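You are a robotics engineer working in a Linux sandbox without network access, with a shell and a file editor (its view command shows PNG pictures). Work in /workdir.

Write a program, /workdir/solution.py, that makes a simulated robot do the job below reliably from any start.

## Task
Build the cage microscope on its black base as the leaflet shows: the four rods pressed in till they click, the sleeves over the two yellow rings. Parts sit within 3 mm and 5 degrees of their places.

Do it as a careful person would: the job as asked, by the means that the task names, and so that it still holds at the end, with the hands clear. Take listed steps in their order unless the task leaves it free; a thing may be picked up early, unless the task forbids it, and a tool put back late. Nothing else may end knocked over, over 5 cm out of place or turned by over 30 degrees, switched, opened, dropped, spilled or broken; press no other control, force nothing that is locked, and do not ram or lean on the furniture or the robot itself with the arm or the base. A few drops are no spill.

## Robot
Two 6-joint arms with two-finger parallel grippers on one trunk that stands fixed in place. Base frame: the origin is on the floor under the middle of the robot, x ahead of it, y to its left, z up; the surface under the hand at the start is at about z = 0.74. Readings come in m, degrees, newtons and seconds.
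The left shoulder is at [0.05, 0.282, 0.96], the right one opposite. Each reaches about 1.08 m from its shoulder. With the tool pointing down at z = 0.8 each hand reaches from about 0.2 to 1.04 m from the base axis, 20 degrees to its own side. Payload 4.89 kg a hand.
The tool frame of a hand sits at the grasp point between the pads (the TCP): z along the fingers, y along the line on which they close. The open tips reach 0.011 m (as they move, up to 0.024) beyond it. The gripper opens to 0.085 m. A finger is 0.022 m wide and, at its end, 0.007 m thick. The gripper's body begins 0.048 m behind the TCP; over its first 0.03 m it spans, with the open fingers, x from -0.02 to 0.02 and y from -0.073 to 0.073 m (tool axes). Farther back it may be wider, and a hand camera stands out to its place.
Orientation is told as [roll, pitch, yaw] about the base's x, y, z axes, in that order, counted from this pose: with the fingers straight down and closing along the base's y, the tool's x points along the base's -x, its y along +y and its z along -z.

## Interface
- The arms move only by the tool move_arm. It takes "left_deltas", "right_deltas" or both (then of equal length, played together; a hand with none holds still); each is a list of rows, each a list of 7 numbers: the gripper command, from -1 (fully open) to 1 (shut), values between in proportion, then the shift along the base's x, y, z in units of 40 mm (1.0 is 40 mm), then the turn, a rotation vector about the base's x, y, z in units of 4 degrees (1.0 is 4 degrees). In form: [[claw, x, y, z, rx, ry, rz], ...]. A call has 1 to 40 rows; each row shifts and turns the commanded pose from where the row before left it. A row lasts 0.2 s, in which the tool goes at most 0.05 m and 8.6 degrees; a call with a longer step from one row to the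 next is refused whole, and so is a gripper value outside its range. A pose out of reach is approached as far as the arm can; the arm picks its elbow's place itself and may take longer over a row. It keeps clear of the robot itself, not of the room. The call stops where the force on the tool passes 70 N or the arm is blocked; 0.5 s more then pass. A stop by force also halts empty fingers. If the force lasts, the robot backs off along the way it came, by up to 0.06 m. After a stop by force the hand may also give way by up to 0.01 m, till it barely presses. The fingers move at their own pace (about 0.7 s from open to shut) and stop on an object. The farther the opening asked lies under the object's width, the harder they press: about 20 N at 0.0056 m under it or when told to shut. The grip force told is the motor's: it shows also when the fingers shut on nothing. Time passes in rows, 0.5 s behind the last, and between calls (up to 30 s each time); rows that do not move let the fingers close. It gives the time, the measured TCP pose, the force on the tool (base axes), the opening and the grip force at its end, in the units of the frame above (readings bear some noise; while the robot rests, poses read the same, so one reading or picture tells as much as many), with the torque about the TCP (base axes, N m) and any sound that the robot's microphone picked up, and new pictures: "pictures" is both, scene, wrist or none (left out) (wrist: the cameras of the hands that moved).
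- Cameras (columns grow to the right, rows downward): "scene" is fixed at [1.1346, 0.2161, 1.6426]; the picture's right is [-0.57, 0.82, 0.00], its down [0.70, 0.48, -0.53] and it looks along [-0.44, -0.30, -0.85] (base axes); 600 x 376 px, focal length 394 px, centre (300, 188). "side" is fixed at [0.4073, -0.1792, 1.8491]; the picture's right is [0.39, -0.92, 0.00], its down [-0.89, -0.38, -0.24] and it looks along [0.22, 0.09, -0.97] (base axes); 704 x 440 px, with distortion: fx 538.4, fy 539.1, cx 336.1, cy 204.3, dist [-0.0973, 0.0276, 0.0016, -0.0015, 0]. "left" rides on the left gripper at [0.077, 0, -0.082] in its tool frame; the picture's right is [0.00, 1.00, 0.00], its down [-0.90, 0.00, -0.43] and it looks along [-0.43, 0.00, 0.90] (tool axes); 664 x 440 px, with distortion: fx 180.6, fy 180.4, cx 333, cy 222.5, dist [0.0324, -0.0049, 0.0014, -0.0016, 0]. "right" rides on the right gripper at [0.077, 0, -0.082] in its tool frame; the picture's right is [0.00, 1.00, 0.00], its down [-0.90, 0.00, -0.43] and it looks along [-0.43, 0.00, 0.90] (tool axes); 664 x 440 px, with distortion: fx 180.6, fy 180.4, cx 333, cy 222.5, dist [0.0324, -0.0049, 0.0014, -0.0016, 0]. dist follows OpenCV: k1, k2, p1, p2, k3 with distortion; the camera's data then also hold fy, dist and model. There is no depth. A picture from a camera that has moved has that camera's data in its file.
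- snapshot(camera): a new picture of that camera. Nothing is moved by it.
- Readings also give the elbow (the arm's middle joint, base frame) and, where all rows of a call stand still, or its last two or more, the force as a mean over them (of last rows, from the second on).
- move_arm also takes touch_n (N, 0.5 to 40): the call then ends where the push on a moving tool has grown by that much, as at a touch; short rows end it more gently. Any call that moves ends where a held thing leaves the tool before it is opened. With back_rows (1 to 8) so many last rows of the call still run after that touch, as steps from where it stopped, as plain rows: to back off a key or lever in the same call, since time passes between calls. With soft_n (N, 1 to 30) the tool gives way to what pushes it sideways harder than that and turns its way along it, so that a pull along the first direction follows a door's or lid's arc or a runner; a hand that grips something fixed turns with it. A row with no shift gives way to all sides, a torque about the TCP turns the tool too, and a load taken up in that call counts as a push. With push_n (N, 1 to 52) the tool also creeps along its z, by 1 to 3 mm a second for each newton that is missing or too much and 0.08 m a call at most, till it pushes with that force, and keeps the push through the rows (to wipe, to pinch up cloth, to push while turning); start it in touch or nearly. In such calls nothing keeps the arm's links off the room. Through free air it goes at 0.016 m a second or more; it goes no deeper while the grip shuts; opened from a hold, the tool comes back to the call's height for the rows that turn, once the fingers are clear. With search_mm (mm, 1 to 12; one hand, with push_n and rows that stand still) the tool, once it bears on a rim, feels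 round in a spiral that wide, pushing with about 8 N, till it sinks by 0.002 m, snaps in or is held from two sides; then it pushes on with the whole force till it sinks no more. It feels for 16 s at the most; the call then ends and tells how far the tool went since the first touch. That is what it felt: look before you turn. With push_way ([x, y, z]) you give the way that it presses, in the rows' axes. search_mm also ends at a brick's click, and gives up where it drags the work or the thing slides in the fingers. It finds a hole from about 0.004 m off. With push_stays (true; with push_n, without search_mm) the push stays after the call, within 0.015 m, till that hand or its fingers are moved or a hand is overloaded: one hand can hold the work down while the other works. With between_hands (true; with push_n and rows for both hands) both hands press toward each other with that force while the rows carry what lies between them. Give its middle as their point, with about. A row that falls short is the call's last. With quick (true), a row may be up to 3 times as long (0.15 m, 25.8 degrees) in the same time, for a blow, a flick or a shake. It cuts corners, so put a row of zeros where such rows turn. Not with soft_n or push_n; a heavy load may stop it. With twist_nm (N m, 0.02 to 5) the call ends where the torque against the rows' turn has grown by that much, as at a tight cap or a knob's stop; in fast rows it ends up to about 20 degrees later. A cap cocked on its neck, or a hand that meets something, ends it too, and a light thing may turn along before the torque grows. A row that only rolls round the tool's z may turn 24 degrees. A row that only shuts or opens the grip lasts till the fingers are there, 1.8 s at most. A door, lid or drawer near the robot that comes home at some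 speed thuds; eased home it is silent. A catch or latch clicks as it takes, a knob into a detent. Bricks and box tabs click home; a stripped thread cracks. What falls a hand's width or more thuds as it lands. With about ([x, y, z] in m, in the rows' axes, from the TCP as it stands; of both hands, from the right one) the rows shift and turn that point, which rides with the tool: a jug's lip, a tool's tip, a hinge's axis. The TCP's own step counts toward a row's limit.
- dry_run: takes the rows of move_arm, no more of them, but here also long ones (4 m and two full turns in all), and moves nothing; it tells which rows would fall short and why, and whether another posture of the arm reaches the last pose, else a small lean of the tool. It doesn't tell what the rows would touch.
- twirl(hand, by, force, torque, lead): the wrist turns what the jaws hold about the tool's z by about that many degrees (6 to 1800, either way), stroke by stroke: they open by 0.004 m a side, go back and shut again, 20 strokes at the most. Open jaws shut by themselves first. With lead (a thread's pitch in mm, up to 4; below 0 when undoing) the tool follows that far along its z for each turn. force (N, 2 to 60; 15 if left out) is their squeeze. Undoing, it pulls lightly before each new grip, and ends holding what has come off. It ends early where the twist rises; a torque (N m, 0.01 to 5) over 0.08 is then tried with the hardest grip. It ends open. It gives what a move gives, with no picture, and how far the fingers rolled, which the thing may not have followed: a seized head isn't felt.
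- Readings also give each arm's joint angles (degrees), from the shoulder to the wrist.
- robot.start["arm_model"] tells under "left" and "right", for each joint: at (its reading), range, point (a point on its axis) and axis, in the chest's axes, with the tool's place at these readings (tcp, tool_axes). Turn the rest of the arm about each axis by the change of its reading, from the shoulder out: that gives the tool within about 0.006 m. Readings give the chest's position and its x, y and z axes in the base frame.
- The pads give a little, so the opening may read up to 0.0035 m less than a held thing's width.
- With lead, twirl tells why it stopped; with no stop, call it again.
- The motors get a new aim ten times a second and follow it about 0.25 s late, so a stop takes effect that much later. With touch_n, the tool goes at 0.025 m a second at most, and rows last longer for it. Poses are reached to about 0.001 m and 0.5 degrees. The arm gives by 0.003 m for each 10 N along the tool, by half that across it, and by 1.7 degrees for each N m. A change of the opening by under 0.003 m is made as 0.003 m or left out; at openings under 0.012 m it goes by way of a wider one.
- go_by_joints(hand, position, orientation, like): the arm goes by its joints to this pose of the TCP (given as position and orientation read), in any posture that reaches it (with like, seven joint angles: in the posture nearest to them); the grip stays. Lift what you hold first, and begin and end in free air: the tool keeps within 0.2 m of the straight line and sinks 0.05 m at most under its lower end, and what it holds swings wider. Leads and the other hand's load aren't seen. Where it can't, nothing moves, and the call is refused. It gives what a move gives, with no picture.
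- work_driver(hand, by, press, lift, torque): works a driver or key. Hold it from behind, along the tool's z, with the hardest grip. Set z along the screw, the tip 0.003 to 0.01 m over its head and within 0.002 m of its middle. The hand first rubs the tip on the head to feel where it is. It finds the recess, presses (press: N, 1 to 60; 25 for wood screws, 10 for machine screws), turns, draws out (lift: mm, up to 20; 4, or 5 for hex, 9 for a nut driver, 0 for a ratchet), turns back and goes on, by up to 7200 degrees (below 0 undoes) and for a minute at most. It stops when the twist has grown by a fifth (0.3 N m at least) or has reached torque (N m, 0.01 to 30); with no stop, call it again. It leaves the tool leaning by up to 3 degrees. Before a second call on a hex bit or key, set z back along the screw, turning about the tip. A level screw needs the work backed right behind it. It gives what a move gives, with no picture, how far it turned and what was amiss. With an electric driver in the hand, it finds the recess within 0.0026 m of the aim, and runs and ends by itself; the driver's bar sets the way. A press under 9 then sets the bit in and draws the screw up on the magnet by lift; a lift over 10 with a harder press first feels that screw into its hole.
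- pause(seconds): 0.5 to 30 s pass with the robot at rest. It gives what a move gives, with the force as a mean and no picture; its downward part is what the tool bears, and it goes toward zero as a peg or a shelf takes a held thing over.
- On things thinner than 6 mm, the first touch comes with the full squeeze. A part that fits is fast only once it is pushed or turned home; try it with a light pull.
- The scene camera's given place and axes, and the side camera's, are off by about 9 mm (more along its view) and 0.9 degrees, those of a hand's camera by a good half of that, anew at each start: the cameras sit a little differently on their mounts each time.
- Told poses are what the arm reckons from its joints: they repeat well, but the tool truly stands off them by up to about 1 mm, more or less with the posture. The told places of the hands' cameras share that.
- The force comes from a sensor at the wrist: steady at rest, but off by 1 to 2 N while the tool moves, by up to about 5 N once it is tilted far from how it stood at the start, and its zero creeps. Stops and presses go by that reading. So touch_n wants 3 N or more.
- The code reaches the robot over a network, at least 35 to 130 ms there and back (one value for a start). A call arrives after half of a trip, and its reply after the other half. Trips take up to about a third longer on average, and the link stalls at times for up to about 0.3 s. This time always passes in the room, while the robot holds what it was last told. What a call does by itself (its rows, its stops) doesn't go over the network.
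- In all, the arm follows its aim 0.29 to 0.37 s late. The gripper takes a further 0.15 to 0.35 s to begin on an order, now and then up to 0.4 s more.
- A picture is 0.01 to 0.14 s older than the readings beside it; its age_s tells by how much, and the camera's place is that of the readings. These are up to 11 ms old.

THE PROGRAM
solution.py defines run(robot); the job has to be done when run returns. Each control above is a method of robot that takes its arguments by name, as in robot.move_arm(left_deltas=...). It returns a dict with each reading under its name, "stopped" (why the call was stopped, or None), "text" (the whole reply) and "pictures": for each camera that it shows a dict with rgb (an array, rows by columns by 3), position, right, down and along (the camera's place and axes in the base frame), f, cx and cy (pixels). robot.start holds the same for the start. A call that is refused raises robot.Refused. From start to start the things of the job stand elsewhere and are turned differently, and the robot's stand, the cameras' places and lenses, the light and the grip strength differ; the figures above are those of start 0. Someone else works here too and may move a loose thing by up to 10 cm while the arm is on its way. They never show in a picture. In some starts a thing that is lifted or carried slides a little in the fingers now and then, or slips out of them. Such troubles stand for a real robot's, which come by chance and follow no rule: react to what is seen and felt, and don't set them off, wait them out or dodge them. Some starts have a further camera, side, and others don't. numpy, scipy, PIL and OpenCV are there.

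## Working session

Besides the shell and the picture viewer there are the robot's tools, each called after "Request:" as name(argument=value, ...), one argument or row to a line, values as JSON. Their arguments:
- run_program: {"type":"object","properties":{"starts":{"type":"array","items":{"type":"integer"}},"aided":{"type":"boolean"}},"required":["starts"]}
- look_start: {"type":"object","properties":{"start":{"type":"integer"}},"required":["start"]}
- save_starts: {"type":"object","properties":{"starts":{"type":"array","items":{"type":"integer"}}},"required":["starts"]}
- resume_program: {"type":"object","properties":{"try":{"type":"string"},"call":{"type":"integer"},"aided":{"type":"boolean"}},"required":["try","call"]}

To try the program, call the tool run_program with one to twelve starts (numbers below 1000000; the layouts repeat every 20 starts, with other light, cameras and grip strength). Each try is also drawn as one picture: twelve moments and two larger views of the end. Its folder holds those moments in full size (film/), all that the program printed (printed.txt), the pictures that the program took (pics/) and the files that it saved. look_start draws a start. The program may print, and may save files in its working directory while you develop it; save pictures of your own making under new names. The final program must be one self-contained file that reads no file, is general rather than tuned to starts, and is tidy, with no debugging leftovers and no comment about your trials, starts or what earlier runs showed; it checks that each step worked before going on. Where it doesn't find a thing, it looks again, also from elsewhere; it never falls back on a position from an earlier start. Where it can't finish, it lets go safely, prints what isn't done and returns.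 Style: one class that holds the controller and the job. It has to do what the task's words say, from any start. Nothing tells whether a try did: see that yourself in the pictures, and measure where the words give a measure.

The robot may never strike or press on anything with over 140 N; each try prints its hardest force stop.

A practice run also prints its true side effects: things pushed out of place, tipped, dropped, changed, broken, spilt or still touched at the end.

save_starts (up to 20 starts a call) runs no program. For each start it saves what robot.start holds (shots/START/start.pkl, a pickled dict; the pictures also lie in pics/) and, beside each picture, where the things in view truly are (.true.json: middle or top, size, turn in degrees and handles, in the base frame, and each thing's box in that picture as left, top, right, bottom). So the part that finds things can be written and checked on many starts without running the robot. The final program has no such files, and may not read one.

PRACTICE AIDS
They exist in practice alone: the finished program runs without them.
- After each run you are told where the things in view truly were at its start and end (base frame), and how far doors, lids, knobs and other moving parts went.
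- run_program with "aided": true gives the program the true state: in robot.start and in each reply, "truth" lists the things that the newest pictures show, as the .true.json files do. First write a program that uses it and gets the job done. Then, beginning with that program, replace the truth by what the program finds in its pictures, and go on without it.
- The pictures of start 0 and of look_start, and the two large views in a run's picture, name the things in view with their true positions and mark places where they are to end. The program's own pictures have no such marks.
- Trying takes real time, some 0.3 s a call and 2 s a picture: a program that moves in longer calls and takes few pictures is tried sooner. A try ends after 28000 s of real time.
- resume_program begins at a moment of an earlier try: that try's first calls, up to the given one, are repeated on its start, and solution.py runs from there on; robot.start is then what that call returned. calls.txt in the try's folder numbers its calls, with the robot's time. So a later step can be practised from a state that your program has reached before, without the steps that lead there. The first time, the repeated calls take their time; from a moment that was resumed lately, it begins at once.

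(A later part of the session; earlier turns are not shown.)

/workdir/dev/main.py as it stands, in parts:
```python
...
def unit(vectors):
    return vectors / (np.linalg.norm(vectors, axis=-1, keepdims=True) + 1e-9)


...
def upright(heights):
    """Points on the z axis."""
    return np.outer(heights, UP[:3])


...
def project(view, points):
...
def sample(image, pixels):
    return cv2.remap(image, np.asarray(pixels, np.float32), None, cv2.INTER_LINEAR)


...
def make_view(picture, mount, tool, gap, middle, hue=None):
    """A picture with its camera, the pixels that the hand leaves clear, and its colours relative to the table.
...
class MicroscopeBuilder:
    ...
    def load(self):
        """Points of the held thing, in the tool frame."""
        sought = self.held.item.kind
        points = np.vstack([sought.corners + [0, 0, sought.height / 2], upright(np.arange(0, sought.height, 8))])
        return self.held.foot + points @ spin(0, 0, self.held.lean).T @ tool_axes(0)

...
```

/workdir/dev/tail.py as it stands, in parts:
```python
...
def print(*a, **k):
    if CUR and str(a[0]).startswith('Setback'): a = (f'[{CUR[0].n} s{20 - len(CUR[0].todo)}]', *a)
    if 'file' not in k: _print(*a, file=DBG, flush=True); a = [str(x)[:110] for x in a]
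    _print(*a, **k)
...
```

View /workdir/ends_042b.png

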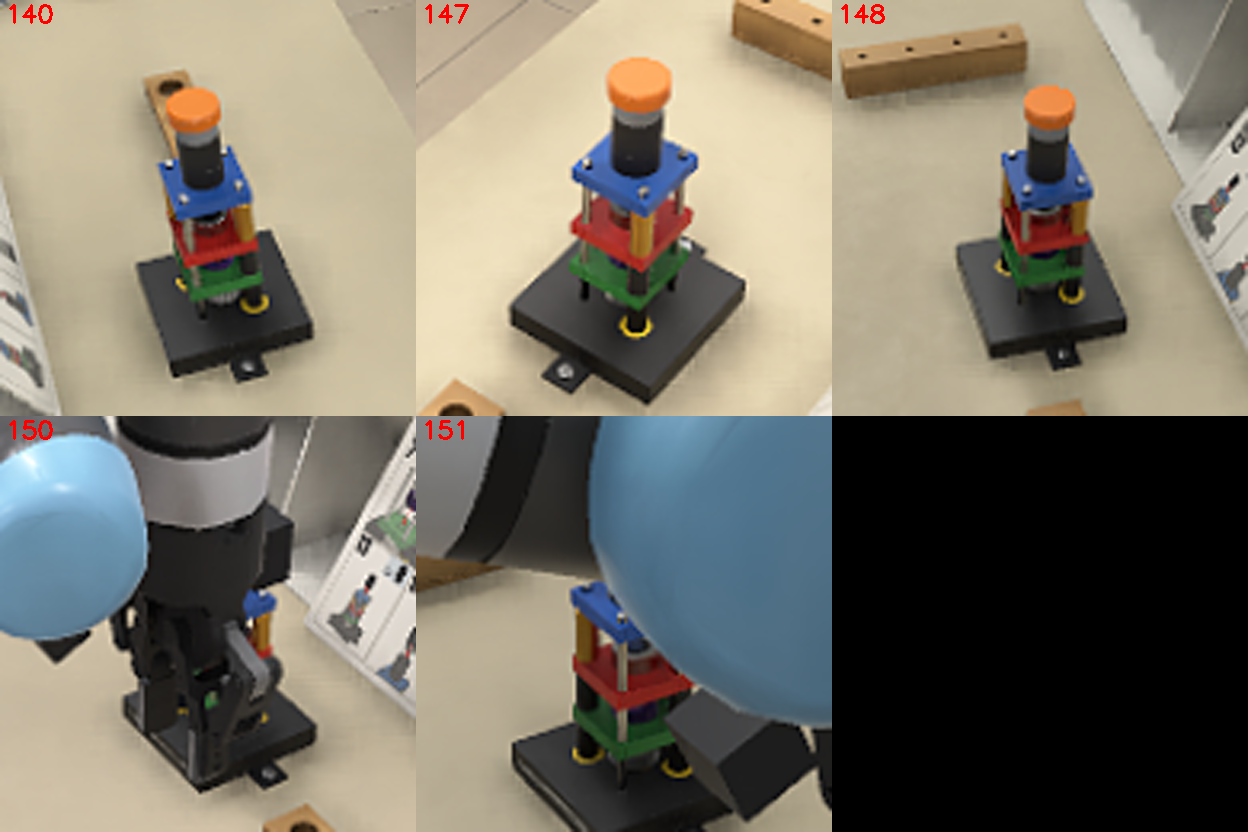

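```bash
cd /workdir && python3 - <<'E'
import cv2,numpy as np
a=[cv2.imread(f'runs/042_start{s}/film.png')[600:] for s in (150,151)]
cv2.imwrite('ends_042c.png',np.vstack(a))
ts=[]
for n in ('147_left','149_left','162_left','247_left'):
    im=cv2.imread(f'runs/042_start149/pics/{n}.png'); cv2.putText(im,n,(5,22),0,0.8,(0,0,255),2); ts.append(im)
cv2.imwrite('w149.png',np.vstack([np.hstack(ts[:2]),np.hstack(ts[2:])]))
E
```

```text
(no output)
```

View /workdir/ends_042c.png

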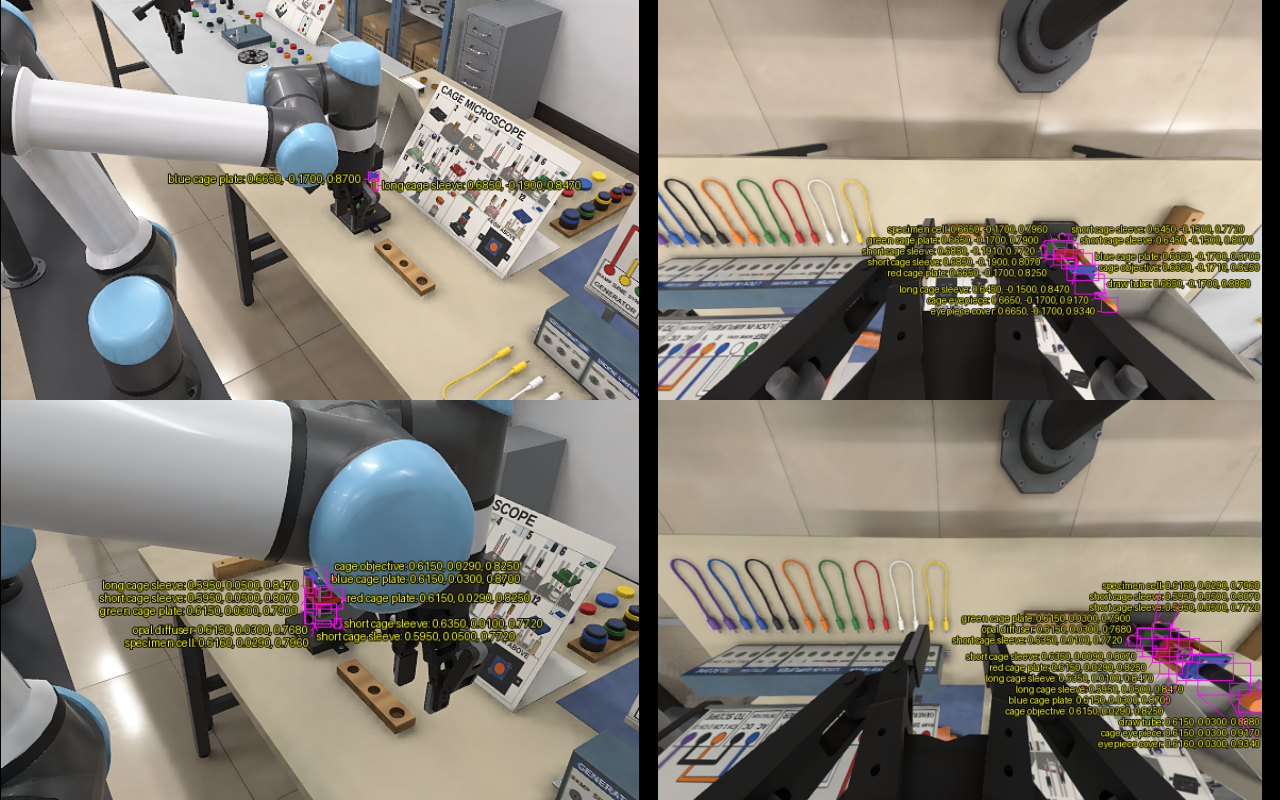

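View /workdir/w149.png

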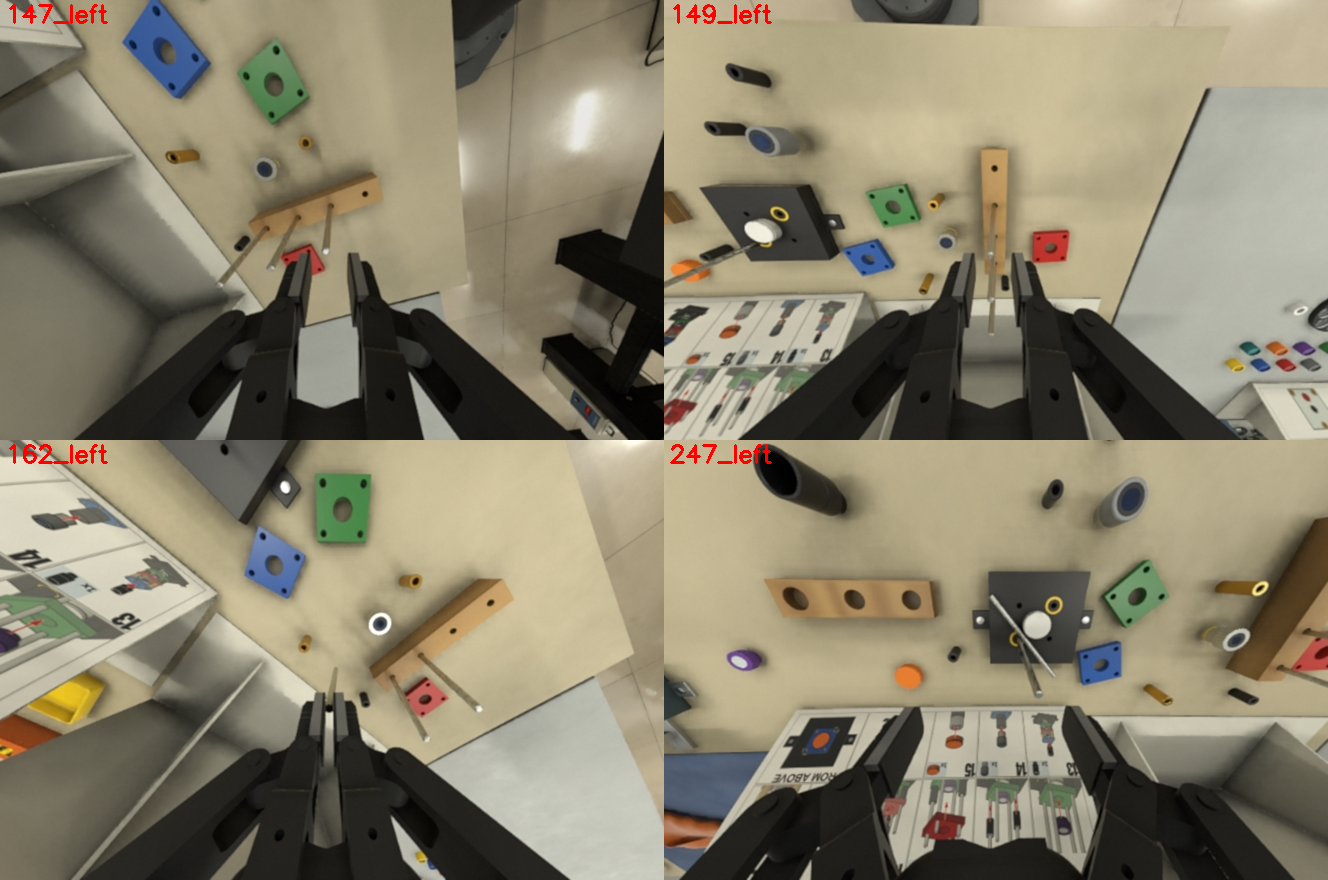

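```bash
cd /workdir && cat runs/042_start149/pics/162_left.json; echo; cat > q50.py <<'E'
import glob,json,sys,cv2,numpy as np
sys.path.insert(0,'dev')
import importlib.util
sp=importlib.util.spec_from_file_location('m','dev/main.py'); m=importlib.util.module_from_spec(sp); sp.loader.exec_module(m)
out=[]
for j in sorted(glob.glob('runs/0[2-4]*/pics/*_[lr][ei]*t.json')):
    if 'true' in j: continue
    c=json.load(open(j))
    z=c['position'][2]*1e3-82
    if not 885<z<918 or abs(c['along'][2]+0.9)>0.03: continue
    im=cv2.imread(j[:-5]+'.png')
    if im is None: continue
    out.append((j,z))
print(len(out))
import pickle; pickle.dump(out,open('cand50.pkl','wb'))
from collections import Counter
print(sorted(Counter(round(z) for _,z in out).items()))
E
export OMP_NUM_THREADS=1 OPENBLAS_NUM_THREADS=1; python3 q50.py; grep -h -i "sighted" runs/0[2-4]*/dbg.txt | head -60; grep -n -i -B2 -A8 "sighted" dev/tail.py
```

```text
{"position": [0.6398, 0.1347, 0.9957], "right": [-0.7076, 0.7066, -0.002], "down": [0.6368, 0.6388, 0.4318], "along": [0.3064, 0.3042, -0.902], "f": 180.6, "cx": 333.0, "cy": 222.5, "fy": 180.4, "dist": [0.0324, -0.0049, 0.0014, -0.0016, 0], "model": "radial", "age_s": 0.028}
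2578
[(885, 11), (886, 23), (887, 21), (888, 7), (889, 3), (890, 1), (892, 1), (893, 1), (894, 4), (895, 2), (896, 25), (897, 28), (898, 48), (899, 26), (900, 29), (901, 50), (902, 481), (903, 668), (904, 179), (905, 1), (906, 9), (907, 13), (908, 6), (909, 1), (910, 5), (911, 2), (912, 8), (913, 8), (914, 26), (915, 227), (916, 558), (917, 85), (918, 21)]
[105 t247 r] sighted [ -1.1  -0.  127.2] -0.5
[161 t362 l] sighted [ -0.6  -0.  112.4] -0.5
[213 t467 l] sighted [-52.5  -0.   54.2] -63.3
[238 t525 l] sighted [-49.8  -0.   51.5] -64.0
[299 t682 l] sighted [-52.2  -0.   53.8] -63.4
[320 t727 l] sighted [-52.5  -0.   54.4] -63.0
[290 t654 l] sighted [-51.8   0.   59.6] -58.7
[231 t497 l] sighted [-50.8  -0.   59.3] -58.8
[292 t669 l] sighted [-51.2   0.   59.4] -58.9
[353 t841 l] sighted [-52.8  -0.   61.1] -58.6
[414 t1012 l] sighted [-51.4  -0.   59.1] -58.7
[475 t1184 l] sighted [-51.3  -0.   59.4] -58.7
[536 t1355 l] sighted [-49.9  -0.   58.9] -58.8
[597 t1527 l] sighted [-49.9  -0.   58.6] -59.0
[279 t588 l] sighted [-43.3  -0.   72.9] -46.2
[133 t300 r] sighted [ 1.5 -0.  99.2] 0.7
[213 t469 r] sighted [-0.3 -0.  92.3] -0.3
[336 t728 r] sighted [ 0.9 -0.  95.1] 0.8
[131 t309 r] sighted [ 0.3  0.  96.3] -0.0
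[211 t501 r] sighted [-0.6 -0.  96.8] -0.4
[125 t274 l] sighted [ -0.4  -0.  122.4] -0.2
[210 t492 l] sighted [-0.1 -0.  96.5] -0.3
[307 t706 r] sighted [ 0.2 -0.  94.2] -0.3
[189 t414 l] sighted [ 0.6  0.  93.7] 0.1
[323 t671 r] sighted [-0.3 -0.  92.4] -0.4
[204 t448 r] sighted [-0.8  0.  87. ] -0.6
[252 t551 r] sighted [-0.4  0.  91.5] -0.7
[132 t288 r] sighted [ 0.1 -0.  97.2] -0.1
[221 t480 r] sighted [ 0.2 -0.  97.9] -0.1
[185 t407 l] sighted [-0. -0. 92.] -0.0
[150 t321 r] sighted [ 0.2 -0.  93.9] -0.1
[190 t430 r] sighted [-0.1  0.  97.6] -0.3
[177 t386 r] sighted [ 0.8  0.  98.1] 0.3
[168 t357 l] sighted [ -2.9   0.  137.2] -1.6
[330 t682 r] sighted [-1.1  0.  96.7] -0.7
[165 t374 l] sighted [  0.3   0.  117.1] 0.2
[223 t493 l] sighted [ -2.1   0.  108.3] -1.4
[302 t657 r] sighted [-0.8  0.  94.2] -1.0
[203 t449 l] sighted [ -0.6  -0.  128.5] -0.6
[356 t818 r] sighted [ 0.3 -0.  91.6] 0.1
[389 t888 l] sighted [ -0.8   0.  130.2] -0.4
[150 t344 l] sighted [ -0.8   0.  132.5] -0.6
52-wrap('pick', lambda s, n, r, *a: s.say('picked', 'ROUGH' * s.held.item.rough, s.held.item.name, s.held.item.pose, s.here()[3:], s.held.foot, round(s.opening(), 1)))
53-wrap('draw_rod', lambda s, n, r, *a: s.say('drew rod', s.held.item.pose, s.held.foot))
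54:wrap('sight_rod', lambda s, n, r, *a: s.say('sighted', s.held.foot, round(s.held.lean, 1)))
55-wrap('feel', lambda s, n, r, xy, *a: s.say('  in after', s.n - n - 3, s.foot()[:2] - xy, s.held.foot))
56-wrap('lower_to', lambda s, n, r, z: s.say('  down', r, round(s.foot()[2] - z, 1), s.force()))
57-_into = MicroscopeBuilder.lower_into
58-def into(self, step):
59-    try: return _into(self, step)
60-    except RuntimeError as e: self.say('at lower_into', e, self.here(), self.holds()); raise
61-Debug.lower_into = into
62-wrap('fell_home', lambda s, n, r, *a: s.say('HOME', r, s.brief(s.things[-1])))
```

```bash
cd /workdir && cat > q51.py <<'E'
import glob,json,sys,re,cv2,numpy as np,pickle,os
import importlib.util
sp=importlib.util.spec_from_file_location('m','dev/main.py'); m=importlib.util.module_from_spec(sp); sp.loader.exec_module(m)
runs={os.path.dirname(f) for f in glob.glob('runs/0[2-4]*/dbg.txt') if 'sighted' in open(f).read()}|{os.path.dirname(f) for f in glob.glob('runs/042*/calls.txt')}
tiles=[]
for d in sorted(runs):
  for j in sorted(glob.glob(d+'/pics/*t.json')):
    c=json.load(open(j))
    if 'along' not in c or not os.path.exists(j[:-5]+'.png'): continue
    z=c['position'][2]*1e3-82
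    if not 865<z<935 or abs(c['along'][2]+0.9)>0.02: continue
    im=cv2.imread(j[:-5]+'.png')
    g=im.mean(-1)
    if np.median(g[300:340,318:324])>75 or np.median(g[300:340,344:350])>75: continue
    R,D,A=(np.array(c[k]) for k in('right','down','along'))
    Y=R; Z=-0.4318*D+0.902*A; X=-0.902*D-0.4318*A
    ax=np.c_[X,Y,Z]; tcp=np.array(c['position'])*1e3-ax@[77,0,-82]
    c['rgb']=im[...,::-1]
    v=m.make_view(c,np.zeros(6),(tcp,ax),6,np.array([680,-80,760.]))
    foot=tcp+Z*(tcp[2]-785); ahead=m.unit(X*[1,1,0])
    res=[]
    for rng in (15,35):
        shifts,heights=np.arange(-rng,rng,0.2),np.arange(1,12)
        edge=foot+np.outer(shifts+2.5,ahead)[:,None]
        rod,beyond=(m.sample(v.soft,m.project(v,edge+m.upright(w*heights))).mean(1) for w in(1,-1))
        s=np.linalg.norm(rod-beyond,axis=-1); res+= [round(shifts[s.argmax()],1),round(float(s.max()),3)]
    print(j[5:-5],round(tcp[2]-785),res,'DIFF' if abs(res[0]-res[2])>.3 else '')
    if abs(res[0]-res[2])>.3: tiles.append(cv2.resize(im[150:290,290:380],None,fx=3,fy=3,interpolation=cv2.INTER_CUBIC))
if tiles: cv2.imwrite('q51.png',np.hstack(tiles[:6]))
E
export OMP_NUM_THREADS=1 OPENBLAS_NUM_THREADS=1; python3 q51.py
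```

```text
023_start20/pics/130_right 127 [np.float64(2.4), 0.247, np.float64(2.4), 0.247] 
023_start20/pics/192_left 111 [np.float64(-5.0), 0.274, np.float64(-5.0), 0.274] 
025_start101/pics/043_left 145 [np.float64(12.0), 0.011, np.float64(21.2), 0.016] DIFF
025_start102/pics/043_left 145 [np.float64(8.0), 0.015, np.float64(8.0), 0.015] 
025_start102/pics/1007_left 145 [np.float64(5.0), 0.018, np.float64(5.0), 0.018] 
025_start102/pics/1081_left 145 [np.float64(8.0), 0.016, np.float64(8.0), 0.016] 
025_start102/pics/1128_left 145 [np.float64(7.6), 0.017, np.float64(7.6), 0.017] 
025_start102/pics/1196_left 145 [np.float64(7.0), 0.02, np.float64(7.0), 0.02] 
025_start102/pics/1262_left 145 [np.float64(9.2), 0.019, np.float64(9.2), 0.019] 
025_start102/pics/672_left 145 [np.float64(8.6), 0.014, np.float64(8.6), 0.014] 
025_start102/pics/732_left 145 [np.float64(9.2), 0.015, np.float64(9.2), 0.015] 
025_start102/pics/819_left 145 [np.float64(8.2), 0.019, np.float64(8.2), 0.019] 
025_start102/pics/873_left 145 [np.float64(10.2), 0.017, np.float64(10.2), 0.017] 
025_start102/pics/954_left 145 [np.float64(9.8), 0.017, np.float64(9.8), 0.017] 
025_start104/pics/043_left 144 [np.float64(-0.4), 0.008, np.float64(22.2), 0.015] DIFF
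025_start104/pics/176_left 117 [np.float64(-4.2), 0.016, np.float64(-35.0), 0.044] DIFF
025_start104/pics/254_left 145 [np.float64(3.8), 0.013, np.float64(3.8), 0.013] 
028_start101/pics/164_right 99 [np.float64(2.0), 0.103, np.float64(-35.0), 0.439] DIFF
028_start101/pics/207_left 117 [np.float64(-3.6), 0.017, np.float64(-28.2), 0.234] DIFF
028_start101/pics/253_right 92 [np.float64(1.6), 0.101, np.float64(-33.8), 0.652] DIFF
028_start101/pics/386_right 95 [np.float64(1.2), 0.107, np.float64(-35.0), 0.588] DIFF
028_start106/pics/043_left 145 [np.float64(8.8), 0.018, np.float64(8.8), 0.018] 
028_start106/pics/1045_left 145 [np.float64(6.4), 0.012, np.float64(6.4), 0.012] 
028_start106/pics/161_right 97 [np.float64(-3.2), 0.027, np.float64(-35.0), 0.041] DIFF
028_start106/pics/251_right 97 [np.float64(-4.6), 0.037, np.float64(-4.6), 0.037] 
028_start106/pics/299_left 145 [np.float64(3.6), 0.015, np.float64(3.6), 0.015] 
028_start106/pics/565_left 144 [np.float64(9.0), 0.013, np.float64(9.0), 0.013] 
028_start106/pics/630_left 145 [np.float64(9.2), 0.013, np.float64(25.2), 0.016] DIFF
028_start106/pics/684_left 145 [np.float64(9.4), 0.014, np.float64(9.4), 0.014] 
028_start106/pics/741_left 145 [np.float64(-15.0), 0.019, np.float64(-15.2), 0.019] 
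028_start106/pics/782_left 145 [np.float64(8.4), 0.015, np.float64(8.4), 0.015] 
028_start106/pics/844_left 145 [np.float64(7.8), 0.019, np.float64(7.8), 0.019] 
028_start106/pics/885_left 145 [np.float64(-2.0), 0.018, np.float64(-2.0), 0.018] 
028_start106/pics/989_left 145 [np.float64(8.8), 0.013, np.float64(8.8), 0.013] 
029_start49/pics/043_left 144 [np.float64(9.0), 0.371, np.float64(9.0), 0.371] 
029_start49/pics/427_left 134 [np.float64(-7.6), 0.436, np.float64(-7.6), 0.436] 
030_start109/pics/248_left 96 [np.float64(4.0), 0.191, np.float64(4.0), 0.191] 
030_start109/pics/309_left 118 [np.float64(14.8), 0.045, np.float64(25.6), 0.224] DIFF
030_start109/pics/352_right 94 [np.float64(-3.2), 0.102, np.float64(-3.2), 0.102] 
030_start109/pics/420_left 117 [np.float64(13.2), 0.246, np.float64(13.2), 0.246] 
030_start111/pics/043_left 145 [np.float64(-7.8), 0.356, np.float64(-7.8), 0.356] 
030_start111/pics/225_left 93 [np.float64(6.0), 0.202, np.float64(6.0), 0.202] 
030_start111/pics/369_right 92 [np.float64(1.4), 0.231, np.float64(1.4), 0.231] 
030_start111/pics/709_right 118 [np.float64(-6.2), 0.073, np.float64(-6.2), 0.073] 
030_start111/pics/731_right 117 [np.float64(-7.8), 0.05, np.float64(22.2), 0.057] DIFF
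030_start111/pics/794_right 118 [np.float64(-5.4), 0.04, np.float64(-5.4), 0.04] 
030_start111/pics/807_left 145 [np.float64(-7.4), 0.299, np.float64(-7.4), 0.299] 
030_start111/pics/838_right 118 [np.float64(-2.8), 0.095, np.float64(-2.8), 0.095] 
031_start105/pics/242_right 86 [np.float64(-4.0), 0.16, np.float64(-4.0), 0.16] 
031_start112/pics/295_right 91 [np.float64(1.4), 0.19, np.float64(-32.4), 0.225] DIFF
032_start55/pics/161_right 97 [np.float64(4.6), 0.214, np.float64(4.6), 0.214] 
032_start55/pics/227_left 117 [np.float64(6.0), 0.01, np.float64(-34.8), 0.045] DIFF
032_start55/pics/259_right 97 [np.float64(4.6), 0.217, np.float64(4.6), 0.217] 
032_start56/pics/221_left 91 [np.float64(1.6), 0.04, np.float64(-35.0), 0.315] DIFF
032_start56/pics/499_left 134 [np.float64(-8.4), 0.406, np.float64(-8.4), 0.406] 
032_start58/pics/181_right 94 [np.float64(-14.8), 0.017, np.float64(-32.2), 0.433] DIFF
032_start61/pics/225_right 98 [np.float64(5.6), 0.249, np.float64(5.6), 0.249] 
032_start61/pics/612_left 117 [np.float64(-15.0), 0.028, np.float64(-24.2), 0.218] DIFF
032_start63/pics/043_left 144 [np.float64(-6.0), 0.254, np.float64(-21.4), 0.32] DIFF
032_start63/pics/178_left 117 [np.float64(10.2), 0.061, np.float64(19.4), 0.277] DIFF
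032_start63/pics/211_right 98 [np.float64(7.0), 0.04, np.float64(-33.2), 0.773] DIFF
032_start63/pics/351_left 145 [np.float64(-10.2), 0.302, np.float64(-10.2), 0.302] 
032_start63/pics/393_left 144 [np.float64(-11.2), 0.305, np.float64(-11.2), 0.305] 
032_start63/pics/435_left 145 [np.float64(-10.8), 0.298, np.float64(-10.8), 0.298] 
032_start63/pics/477_left 144 [np.float64(-11.2), 0.307, np.float64(-11.2), 0.307] 
032_start63/pics/542_left 144 [np.float64(-10.8), 0.301, np.float64(-10.8), 0.301] 
032_start63/pics/583_left 144 [np.float64(-11.4), 0.303, np.float64(-11.4), 0.303] 
032_start63/pics/651_left 144 [np.float64(-10.8), 0.296, np.float64(-10.8), 0.296] 
032_start63/pics/775_left 145 [np.float64(-10.8), 0.301, np.float64(-10.8), 0.301] 
033_start68/pics/201_left 137 [np.float64(-12.4), 0.01, np.float64(-23.2), 0.024] DIFF
033_start68/pics/375_right 97 [np.float64(-0.6), 0.188, np.float64(-0.6), 0.188] 
033_start68/pics/504_left 145 [np.float64(2.8), 0.012, np.float64(2.8), 0.012] 
033_start68/pics/588_left 144 [np.float64(-11.0), 0.011, np.float64(-11.0), 0.011] 
036_start121/pics/345_right 94 [np.float64(-4.8), 0.263, np.float64(-4.8), 0.263] 
036_start122/pics/043_left 144 [np.float64(4.2), 0.023, np.float64(4.2), 0.023] 
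036_start122/pics/239_left 128 [np.float64(-2.6), 0.034, np.float64(-2.6), 0.034] 
037_start122/pics/043_left 144 [np.float64(4.2), 0.021, np.float64(4.2), 0.021] 
037_start122/pics/103_right 118 [np.float64(7.4), 0.019, np.float64(-34.0), 0.052] DIFF
037_start122/pics/106_right 118 [np.float64(6.0), 0.054, np.float64(31.4), 0.127] DIFF
037_start122/pics/402_right 92 [np.float64(1.0), 0.216, np.float64(1.0), 0.216] 
037_start122/pics/437_left 129 [np.float64(-8.8), 0.017, np.float64(25.6), 0.022] DIFF
037_start122/pics/666_right 118 [np.float64(-14.8), 0.015, np.float64(-22.6), 0.019] DIFF
037_start122/pics/695_left 145 [np.float64(-1.2), 0.017, np.float64(-1.2), 0.017] 
037_start122/pics/897_left 145 [np.float64(13.2), 0.017, np.float64(-16.8), 0.019] DIFF
037_start122/pics/938_left 145 [np.float64(6.8), 0.025, np.float64(6.8), 0.025] 
037_start122/pics/979_left 144 [np.float64(-1.8), 0.018, np.float64(-1.8), 0.018] 
038_start129/pics/181_left 132 [np.float64(-2.4), 0.148, np.float64(-2.4), 0.148] 
042_start140/pics/043_left 145 [np.float64(1.6), 0.063, np.float64(1.6), 0.063] 
042_start143/pics/311_right 94 [np.float64(5.0), 0.042, np.float64(-29.8), 0.429] DIFF
042_start144/pics/044_left 144 [np.float64(11.4), 0.005, np.float64(28.8), 0.009] DIFF
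042_start146/pics/043_left 145 [np.float64(6.4), 0.014, np.float64(6.4), 0.014] 
042_start147/pics/043_left 145 [np.float64(10.2), 0.019, np.float64(10.2), 0.019] 
042_start149/pics/043_left 145 [np.float64(11.0), 0.367, np.float64(11.0), 0.367] 
042_start149/pics/162_left 129 [np.float64(-6.0), 0.025, np.float64(-35.0), 0.11] DIFF
042_start149/pics/328_left 95 [np.float64(-7.2), 0.047, np.float64(-7.2), 0.047] 
042_start151/pics/166_left 131 [np.float64(4.0), 0.183, np.float64(4.0), 0.183] 
```

Request:
run_program(
  starts=[152,153,154,155,156,157,158,159],
)

```text
start 152: the program ran to its end; ended at 905 s after 421 calls; force stops 0; side effects: none; picture: runs/043_start152/film.png
truly, at the start (base frame, m): lamp puck middle [0.539, -0.219, 0.753], turned 158.0 degrees; opal diffuser middle [0.81, -0.179, 0.745], turned -17.0 degrees; short cage sleeve middle [0.722, 0.288, 0.752], turned 60.0 degrees; short cage sleeve middle [0.822, 0.076, 0.752], turned 110.0 degrees; green cage plate middle [0.574, 0.319, 0.745], turned 75.0 degrees; short cage sleeve middle [0.817, 0.007, 0.752], turned -48.0 degrees; short cage sleeve middle [0.782, 0.023, 0.752], turned -46.0 degrees; red cage plate middle [0.674, 0.06, 0.745], turned -94.0 degrees; long cage sleeve middle [0.541, -0.157, 0.757], turned -118.0 degrees; long cage sleeve middle [0.823, 0.306, 0.757], turned 63.0 degrees; blue cage plate middle [0.715, 0.147, 0.745], turned -107.0 degrees; specimen cell middle [0.765, -0.318, 0.747], turned 91.0 degrees; cage objective middle [0.602, -0.148, 0.756], turned 16.0 degrees; draw tube middle [0.594, -0.084, 0.767], turned -93.0 degrees; cage eyepiece middle [0.781, -0.259, 0.76], turned 15.0 degrees; eyepiece cover middle [0.604, -0.372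, 0.746], turned 128.0 degrees
truly, at the end (base frame, m): lamp puck middle [0.715, -0.07, 0.758], turned 158.0 degrees; opal diffuser middle [0.715, -0.069, 0.768], turned -19.0 degrees; short cage sleeve middle [0.695, -0.05, 0.807], turned 11.0 degrees; short cage sleeve middle [0.735, -0.09, 0.807], turned 64.0 degrees; green cage plate middle [0.715, -0.07, 0.79], turned 90.0 degrees; short cage sleeve middle [0.695, -0.05, 0.773], turned -78.0 degrees; short cage sleeve middle [0.735, -0.09, 0.772], turned -84.0 degrees; red cage plate middle [0.715, -0.07, 0.825], turned -90.0 degrees; long cage sleeve middle [0.735, -0.09, 0.847], turned -164.0 degrees; long cage sleeve middle [0.695, -0.05, 0.847], turned 18.0 degrees; blue cage plate middle [0.715, -0.07, 0.87], turned -90.0 degrees; specimen cell middle [0.715, -0.07, 0.796], turned 92.0 degrees; cage objective middle [0.716, -0.07, 0.825], turned 46.0 degrees; draw tube middle [0.715, -0.07, 0.888], turned -93.0 degrees; cage eyepiece middle [0.715, -0.07, 0.917], turned 15.0 degrees; eyepiece cover middle [0.715, -0.07, 0.934], turned 128.0 degrees
Setback: the diffuser is not where it was.
The microscope is built.

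start 153: the program ran to its end; ended at 989 s after 472 calls; force stops 0; side effects: none; picture: runs/043_start153/film.png
truly, at the start (base frame, m): lamp puck middle [0.714, -0.252, 0.753], turned 116.0 degrees; opal diffuser middle [0.443, -0.139, 0.745], turned -21.0 degrees; short cage sleeve middle [0.57, -0.114, 0.752], turned 134.0 degrees; short cage sleeve middle [0.534, -0.126, 0.752], turned 160.0 degrees; green cage plate middle [0.702, 0.215, 0.745], turned -170.0 degrees; short cage sleeve middle [0.592, 0.15, 0.752], turned 150.0 degrees; short cage sleeve middle [0.588, 0.113, 0.752], turned -60.0 degrees; red cage plate middle [0.47, 0.261, 0.745], turned 95.0 degrees; long cage sleeve middle [0.639, 0.232, 0.757], turned 72.0 degrees; long cage sleeve middle [0.474, 0.099, 0.757], turned -3.0 degrees; blue cage plate middle [0.688, 0.122, 0.745], turned 42.0 degrees; specimen cell middle [0.49, -0.042, 0.747], turned -21.0 degrees; cage objective middle [0.453, -0.33, 0.756], turned -78.0 degrees; draw tube middle [0.718, -0.101, 0.767], turned -170.0 degrees; cage eyepiece middle [0.475, 0.023, 0.76], turned -170.0 degrees; eyepiece cover middle [0.501, -0.209, 0.746], turned -7.0 degrees
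truly, at the end (base frame, m): lamp puck middle [0.615, -0.02, 0.758], turned 116.0 degrees; opal diffuser middle [0.615, -0.02, 0.768], turned -21.0 degrees; short cage sleeve middle [0.635, -0.04, 0.772], turned 38.0 degrees; short cage sleeve middle [0.595, -0.001, 0.772], turned 121.0 degrees; green cage plate middle [0.615, -0.02, 0.79], turned -90.0 degrees; short cage sleeve middle [0.595, 0.0, 0.807], turned 98.0 degrees; short cage sleeve middle [0.635, -0.04, 0.807], turned -151.0 degrees; red cage plate middle [0.615, -0.02, 0.825], turned 90.0 degrees; long cage sleeve middle [0.595, 0.0, 0.847], turned -35.0 degrees; long cage sleeve middle [0.635, -0.04, 0.847], turned -48.0 degrees; blue cage plate middle [0.615, -0.02, 0.87], turned 0.0 degrees; specimen cell middle [0.615, -0.021, 0.796], turned -20.0 degrees; cage objective middle [0.615, -0.02, 0.825], turned -78.0 degrees; draw tube middle [0.614, -0.02, 0.888], turned 12.0 degrees; cage eyepiece middle [0.615, -0.02, 0.917], turned -170.0 degrees; eyepiece cover middle [0.615, -0.021, 0.934], turned -7.0 degrees
Setback: the long sleeve sticks above its seat.
Setback: the draw tube is not where it was.
The microscope is built.

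start 154: the program ran to its end; ended at 960 s after 442 calls; force stops 0; side effects: none; picture: runs/043_start154/film.png
truly, at the start (base frame, m): lamp puck middle [0.765, -0.318, 0.753], turned -73.0 degrees; opal diffuser middle [0.503, -0.296, 0.745], turned -7.0 degrees; short cage sleeve middle [0.701, 0.323, 0.752], turned -22.0 degrees; short cage sleeve middle [0.745, 0.092, 0.752], turned 13.0 degrees; green cage plate middle [0.53, 0.119, 0.745], turned 46.0 degrees; short cage sleeve middle [0.569, 0.231, 0.752], turned 153.0 degrees; short cage sleeve middle [0.501, -0.142, 0.752], turned -9.0 degrees; red cage plate middle [0.725, 0.167, 0.745], turned -83.0 degrees; long cage sleeve middle [0.515, 0.227, 0.757], turned 177.0 degrees; long cage sleeve middle [0.654, 0.368, 0.757], turned 60.0 degrees; blue cage plate middle [0.647, 0.127, 0.745], turned -10.0 degrees; specimen cell middle [0.721, -0.125, 0.747], turned 115.0 degrees; cage objective middle [0.692, -0.329, 0.756], turned -75.0 degrees; draw tube middle [0.728, 0.054, 0.755], turned 107.0 degrees; cage eyepiece middle [0.563, -0.098, 0.76], turned -113.0 degrees; eyepiece cover middle [0.574, 0.04, 0.746], turned 21.0 degrees
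truly, at the end (base frame, m): lamp puck middle [0.665, -0.02, 0.758], turned -74.0 degrees; opal diffuser middle [0.665, -0.02, 0.768], turned -7.0 degrees; short cage sleeve middle [0.645, 0.0, 0.807], turned -141.0 degrees; short cage sleeve middle [0.685, -0.04, 0.772], turned -124.0 degrees; green cage plate middle [0.665, -0.02, 0.79], turned 90.0 degrees; short cage sleeve middle [0.685, -0.04, 0.807], turned 104.0 degrees; short cage sleeve middle [0.645, 0.0, 0.772], turned -57.0 degrees; red cage plate middle [0.665, -0.02, 0.825], turned -90.0 degrees; long cage sleeve middle [0.685, -0.04, 0.847], turned 132.0 degrees; long cage sleeve middle [0.645, 0.0, 0.847], turned 14.0 degrees; blue cage plate middle [0.665, -0.02, 0.87], turned 0.0 degrees; specimen cell middle [0.665, -0.02, 0.796], turned 115.0 degrees; cage objective middle [0.665, -0.02, 0.825], turned -76.0 degrees; draw tube middle [0.665, -0.02, 0.888], turned 33.0 degrees; cage eyepiece middle [0.665, -0.02, 0.917], turned -113.0 degrees; eyepiece cover middle [0.666, -0.02, 0.934], turned 36.0 degrees
The microscope is built.

start 155: the program ran to its end; ended at 913 s after 417 calls; force stops 0; side effects: none; picture: runs/043_start155/film.png
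truly, at the start (base frame, m): lamp puck middle [0.476, 0.109, 0.753], turned 16.0 degrees; opal diffuser middle [0.49, 0.028, 0.745], turned -176.0 degrees; short cage sleeve middle [0.682, 0.006, 0.752], turned 152.0 degrees; short cage sleeve middle [0.476, -0.02, 0.752], turned 14.0 degrees; green cage plate middle [0.515, -0.252, 0.745], turned -148.0 degrees; short cage sleeve middle [0.444, 0.22, 0.752], turned 97.0 degrees; short cage sleeve middle [0.57, 0.282, 0.752], turned -18.0 degrees; red cage plate middle [0.641, 0.08, 0.745], turned 15.0 degrees; long cage sleeve middle [0.437, 0.153, 0.757], turned 102.0 degrees; long cage sleeve middle [0.651, -0.204, 0.757], turned 71.0 degrees; blue cage plate middle [0.574, 0.355, 0.745], turned 92.0 degrees; specimen cell middle [0.691, -0.423, 0.747], turned 78.0 degrees; cage objective middle [0.56, -0.399, 0.756], turned 149.0 degrees; draw tube middle [0.542, -0.001, 0.767], turned -72.0 degrees; cage eyepiece middle [0.702, -0.246, 0.76], turned -86.0 degrees; eyepiece cover middle [0.5, -0.136, 0.746], turned -118.0 degrees
truly, at the end (base frame, m): lamp puck middle [0.615, -0.07, 0.758], turned 12.0 degrees; opal diffuser middle [0.615, -0.069, 0.768], turned -176.0 degrees; short cage sleeve middle [0.635, -0.09, 0.773], turned -135.0 degrees; short cage sleeve middle [0.595, -0.05, 0.772], turned -36.0 degrees; green cage plate middle [0.615, -0.07, 0.79], turned -180.0 degrees; short cage sleeve middle [0.635, -0.09, 0.807], turned 55.0 degrees; short cage sleeve middle [0.595, -0.05, 0.807], turned -70.0 degrees; red cage plate middle [0.615, -0.07, 0.825], turned 0.0 degrees; long cage sleeve middle [0.595, -0.05, 0.847], turned 57.0 degrees; long cage sleeve middle [0.635, -0.09, 0.847],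 turned 27.0 degrees; blue cage plate middle [0.615, -0.07, 0.87], turned 90.0 degrees; specimen cell middle [0.614, -0.07, 0.796], turned 79.0 degrees; cage objective middle [0.614, -0.07, 0.825], turned 148.0 degrees; draw tube middle [0.615, -0.07, 0.888], turned -71.0 degrees; cage eyepiece middle [0.615, -0.07, 0.917], turned -90.0 degrees; eyepiece cover middle [0.615, -0.071, 0.934], turned -118.0 degrees
Setback: the eyepiece is not where it was.
The microscope is built.

start 156: the program ran to its end; ended at 1070 s after 515 calls; force stops 0; side effects: none; picture: runs/043_start156/film.png
truly, at the start (base frame, m): lamp puck middle [0.44, -0.069, 0.753], turned 98.0 degrees; opal diffuser middle [0.419, -0.019, 0.745], turned 124.0 degrees; short cage sleeve middle [0.515, -0.175, 0.752], turned 147.0 degrees; short cage sleeve middle [0.698, -0.053, 0.752], turned -41.0 degrees; green cage plate middle [0.668, 0.182, 0.745], turned 168.0 degrees; short cage sleeve middle [0.548, 0.147, 0.752], turned -32.0 degrees; short cage sleeve middle [0.504, 0.184, 0.752], turned 10.0 degrees; red cage plate middle [0.511, 0.35, 0.745], turned 140.0 degrees; long cage sleeve middle [0.568, 0.07, 0.757], turned 171.0 degrees; long cage sleeve middle [0.486, 0.096, 0.757], turned 24.0 degrees; blue cage plate middle [0.497, 0.04, 0.745], turned -82.0 degrees; specimen cell middle [0.477, -0.349, 0.747], turned 104.0 degrees; cage objective middle [0.648, 0.053, 0.756], turned 137.0 degrees; draw tube middle [0.538, -0.116, 0.767], turned 96.0 degrees; cage eyepiece middle [0.486, -0.068, 0.76], turned 75.0 degrees; eyepiece cover middle [0.657, -0.145, 0.746], turned -128.0 degrees
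truly, at the end (base frame, m): lamp puck middle [0.615, -0.02, 0.758], turned 99.0 degrees; opal diffuser middle [0.616, -0.02, 0.768], turned 124.0 degrees; short cage sleeve middle [0.635, -0.04, 0.807], turned 77.0 degrees; short cage sleeve middle [0.635, -0.04, 0.772], turned -147.0 degrees; green cage plate middle [0.615, -0.02, 0.79], turned 180.0 degrees; short cage sleeve middle [0.595, 0.0, 0.772], turned -80.0 degrees; short cage sleeve middle [0.595, 0.0, 0.807], turned -34.0 degrees; red cage plate middle [0.615, -0.021, 0.825], turned 180.0 degrees; long cage sleeve middle [0.635, -0.04, 0.847], turned -86.0 degrees; long cage sleeve middle [0.595, 0.0, 0.847], turned -21.0 degrees; blue cage plate middle [0.615, -0.02, 0.87], turned -90.0 degrees; specimen cell middle [0.614, -0.02, 0.796], turned 101.0 degrees; cage objective middle [0.615, -0.021, 0.825], turned 138.0 degrees; draw tube middle [0.615, -0.02, 0.888], turned 96.0 degrees; cage eyepiece middle [0.615, -0.02, 0.917], turned 75.0 degrees; eyepiece cover middle [0.615, -0.02, 0.934], turned -126.0 degrees
Setback: stopped in row 7 (left hand): the held thing left the tool; the commanded pose is now the measured one.
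Setback: stopped in row 3 (left hand): the held thing left the tool; the commanded pose is now the measured one.
The microscope is built.

start 157: the program ran to its end; ended at 916 s after 430 calls; force stops 0; side effects: none; picture: runs/043_start157/film.png
truly, at the start (base frame, m): lamp puck middle [0.628, -0.144, 0.753], turned 62.0 degrees; opal diffuser middle [0.622, -0.082, 0.745], turned 106.0 degrees; short cage sleeve middle [0.683, 0.062, 0.752], turned 25.0 degrees; short cage sleeve middle [0.847, -0.045, 0.752], turned 95.0 degrees; green cage plate middle [0.644, 0.192, 0.745], turned 147.0 degrees; short cage sleeve middle [0.624, 0.261, 0.752], turned -89.0 degrees; short cage sleeve middle [0.668, -0.014, 0.752], turned -156.0 degrees; red cage plate middle [0.803, 0.172, 0.745], turned -80.0 degrees; long cage sleeve middle [0.789, 0.378, 0.757], turned -178.0 degrees; long cage sleeve middle [0.584, 0.0, 0.757], turned -169.0 degrees; blue cage plate middle [0.831, 0.088, 0.745], turned 27.0 degrees; specimen cell middle [0.782, -0.364, 0.747], turned -139.0 degrees; cage objective middle [0.604, -0.244, 0.756], turned 30.0 degrees; draw tube middle [0.656, -0.222, 0.767], turned -99.0 degrees; cage eyepiece middle [0.693, -0.127, 0.76], turned -141.0 degrees; eyepiece cover middle [0.817, -0.134, 0.746], turned -9.0 degrees
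truly, at the end (base frame, m): lamp puck middle [0.765, -0.02, 0.758], turned 62.0 degrees; opal diffuser middle [0.765, -0.02, 0.768], turned 106.0 degrees; short cage sleeve middle [0.745, 0.0, 0.772], turned -9.0 degrees; short cage sleeve middle [0.785, -0.041, 0.807], turned 145.0 degrees; green cage plate middle [0.765, -0.02, 0.79], turned -180.0 degrees; short cage sleeve middle [0.745, 0.0, 0.807], turned -133.0 degrees; short cage sleeve middle [0.785, -0.04, 0.773], turned 163.0 degrees; red cage plate middle [0.765, -0.02, 0.825], turned -90.0 degrees; long cage sleeve middle [0.745, 0.0, 0.847], turned 137.0 degrees; long cage sleeve middle [0.785, -0.04, 0.847], turned 146.0 degrees; blue cage plate middle [0.765, -0.02, 0.87], turned 90.0 degrees; specimen cell middle [0.765, -0.02, 0.796], turned -144.0 degrees; cage objective middle [0.764, -0.02, 0.825], turned 31.0 degrees; draw tube middle [0.765, -0.02, 0.888], turned -100.0 degrees; cage eyepiece middle [0.765, -0.02, 0.917], turned -141.0 degrees; eyepiece cover middle [0.766, -0.02, 0.934], turned -10.0 degrees
The microscope is built.

start 158: the program ran to its end; ended at 928 s after 451 calls; force stops 0; side effects: none; picture: runs/043_start158/film.png
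truly, at the start (base frame, m): lamp puck middle [0.515, -0.313, 0.753], turned 61.0 degrees; opal diffuser middle [0.502, -0.004, 0.745], turned -142.0 degrees; short cage sleeve middle [0.721, 0.014, 0.752], turned 83.0 degrees; short cage sleeve middle [0.709, -0.09, 0.752], turned -45.0 degrees; green cage plate middle [0.626, 0.14, 0.745], turned 67.0 degrees; short cage sleeve middle [0.468, 0.049, 0.752], turned -22.0 degrees; short cage sleeve middle [0.647, -0.154, 0.752], turned 166.0 degrees; red cage plate middle [0.715, 0.111, 0.745], turned 173.0 degrees; long cage sleeve middle [0.444, 0.269, 0.757], turned 113.0 degrees; long cage sleeve middle [0.549, -0.055, 0.757], turned 158.0 degrees; blue cage plate middle [0.72, 0.216, 0.745], turned -147.0 degrees; specimen cell middle [0.448, -0.252, 0.747], turned 2.0 degrees; cage objective middle [0.441, -0.096, 0.756], turned 61.0 degrees; draw tube middle [0.526, -0.116, 0.767], turned 40.0 degrees; cage eyepiece middle [0.53, -0.21, 0.76], turned -132.0 degrees; eyepiece cover middle [0.681, -0.202, 0.746], turned -110.0 degrees
truly, at the end (base frame, m): lamp puck middle [0.615, -0.02, 0.758], turned 61.0 degrees; opal diffuser middle [0.615, -0.02, 0.768], turned -142.0 degrees; short cage sleeve middle [0.635, -0.04, 0.772], turned 109.0 degrees; short cage sleeve middle [0.595, 0.0, 0.772], turned -96.0 degrees; green cage plate middle [0.615, -0.02, 0.79], turned 90.0 degrees; short cage sleeve middle [0.595, 0.0, 0.807], turned -69.0 degrees; short cage sleeve middle [0.635, -0.04, 0.807], turned 124.0 degrees; red cage plate middle [0.615, -0.02, 0.825], turned 180.0 degrees; long cage sleeve middle [0.595, 0.0, 0.847], turned 59.0 degrees; long cage sleeve middle [0.635, -0.04, 0.847],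 turned 128.0 degrees; blue cage plate middle [0.615, -0.02, 0.87], turned -90.0 degrees; specimen cell middle [0.615, -0.02, 0.796], turned 4.0 degrees; cage objective middle [0.615, -0.02, 0.825], turned 58.0 degrees; draw tube middle [0.615, -0.02, 0.888], turned 37.0 degrees; cage eyepiece middle [0.616, -0.02, 0.917], turned -132.0 degrees; eyepiece cover middle [0.616, -0.02, 0.934], turned -110.0 degrees
Setback: stopped in row 6 (left hand): the held thing left the tool; the commanded pose is now the measured one.
The microscope is built.

start 159: the program ran to its end; ended at 1246 s after 559 calls; force stops 0; side effects: none; picture: runs/043_start159/film.png
truly, at the start (base frame, m): lamp puck middle [0.555, -0.251, 0.753], turned -56.0 degrees; opal diffuser middle [0.519, -0.315, 0.745], turned -37.0 degrees; short cage sleeve middle [0.528, -0.001, 0.752], turned 39.0 degrees; short cage sleeve middle [0.675, 0.316, 0.752], turned -64.0 degrees; green cage plate middle [0.698, 0.067, 0.745], turned -166.0 degrees; short cage sleeve middle [0.742, -0.206, 0.752], turned -155.0 degrees; short cage sleeve middle [0.487, 0.126, 0.752], turned 10.0 degrees; red cage plate middle [0.762, 0.287, 0.745], turned -11.0 degrees; long cage sleeve middle [0.635, 0.273, 0.757], turned 97.0 degrees; long cage sleeve middle [0.679, 0.275, 0.757], turned 18.0 degrees; blue cage plate middle [0.562, 0.143, 0.745], turned 168.0 degrees; specimen cell middle [0.529, 0.047, 0.747], turned -62.0 degrees; cage objective middle [0.518, -0.071, 0.756], turned 128.0 degrees; draw tube middle [0.579, -0.091, 0.767], turned -49.0 degrees; cage eyepiece middle [0.753, -0.285, 0.76], turned 102.0 degrees; eyepiece cover middle [0.711, -0.431, 0.746], turned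 -120.0 degrees
truly, at the end (base frame, m): lamp puck middle [0.665, -0.071, 0.758], turned -56.0 degrees; opal diffuser middle [0.666, -0.071, 0.768], turned -37.0 degrees; short cage sleeve middle [0.685, -0.09, 0.772], turned -13.0 degrees; short cage sleeve middle [0.645, -0.05, 0.807], turned -104.0 degrees; green cage plate middle [0.665, -0.07, 0.79], turned -180.0 degrees; short cage sleeve middle [0.645, -0.05, 0.772], turned 166.0 degrees; short cage sleeve middle [0.685, -0.09, 0.807], turned -35.0 degrees; red cage plate middle [0.665, -0.07, 0.825], turned -90.0 degrees; long cage sleeve middle [0.685, -0.09, 0.847], turned -28.0 degrees; long cage sleeve middle [0.645, -0.05, 0.847], turned -102.0 degrees; blue cage plate middle [0.665, -0.071, 0.87], turned 90.0 degrees; specimen cell middle [0.665, -0.07, 0.796], turned -55.0 degrees; cage objective middle [0.665, -0.07, 0.825], turned 128.0 degrees; draw tube middle [0.665, -0.071, 0.888], turned -49.0 degrees; cage eyepiece middle [0.665, -0.071, 0.917], turned 147.0 degrees; eyepiece cover middle [0.665, -0.071, 0.934], turned -121.0 degrees
Setback: stopped in row 9 (left hand): the held thing left the tool; the commanded pose is now the measured one.
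Setback: stopped in row 9 (left hand): the held thing left the tool; the commanded pose is now the measured one.
Setback: the blue plate has left the fingers.
Setback: stopped in row 5 (right hand): the held thing left the tool; the commanded pose is now the measured one.
The microscope is built.
```

```bash
cd /workdir && python3 - <<'E'
import glob,cv2,numpy as np,json
base={'152':(.715,-.07),'153':(.615,-.02),'154':(.665,-.02),'155':(.615,-.07),'156':(.615,-.02),'157':(.765,-.02),'158':(.615,-.02),'159':(.665,-.07)}
tiles=[]
for s,b in base.items():
    d='runs/043_start'+s
    im=cv2.imread(sorted(glob.glob(d+'/film/*.png'))[-1])
    c=json.load(open(d+'/pics/000_scene.json'))
    v=np.array([*b,.85])-c['position']; x,y,z=(v@c[k] for k in('right','down','along'))
    k=im.shape[1]/(2*c['cx'])
    x=int(k*(c['f']*x/z+c['cx'])); y=int(k*(c['f']*y/z+c['cy']))
    p=cv2.copyMakeBorder(im,100,100,100,100,cv2.BORDER_CONSTANT)
    t=cv2.resize(p[y+100-65:y+100+65,x+100-55:x+100+55],None,fx=3.2,fy=3.2,interpolation=cv2.INTER_CUBIC)
    cv2.putText(t,s,(5,22),0,0.8,(0,0,255),2); tiles.append(t)
cv2.imwrite('ends_043.png',np.vstack([np.hstack(tiles[:4]),np.hstack(tiles[4:])]))
E
cat runs/04[23]_start*/printed.txt | sed -E 's/stopped in row [0-9]+ \([a-z]+ hand\): //' | sort | uniq -c | sort -rn
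echo tries with a slip: $(grep -lE 'left the (tool|fingers)' runs/04[23]_start*/printed.txt | wc -l)
md5sum solution.py runs/04[23]_start*/solution.py | cut -c1-32 | uniq -c
```

```text
     20 The microscope is built.
     11 Setback: the held thing left the tool; the commanded pose is now the measured one.
      2 Setback: the fingers missed the rod.
      1 Setback: the short sleeve does not go in.
      1 Setback: the red plate sticks above its seat.
      1 Setback: the objective sticks above its seat.
      1 Setback: the objective is not where it was.
      1 Setback: the long sleeve sticks above its seat.
      1 Setback: the lamp is not where it was.
      1 Setback: the eyepiece is not where it was.
      1 Setback: the draw tube is not where it was.
      1 Setback: the diffuser is not where it was.
      1 Setback: the cell is not where it was.
      1 Setback: the blue plate has left the fingers.
tries with a slip: 7
     21 97071f996141e8a2bfe2423a9a0e9304
```

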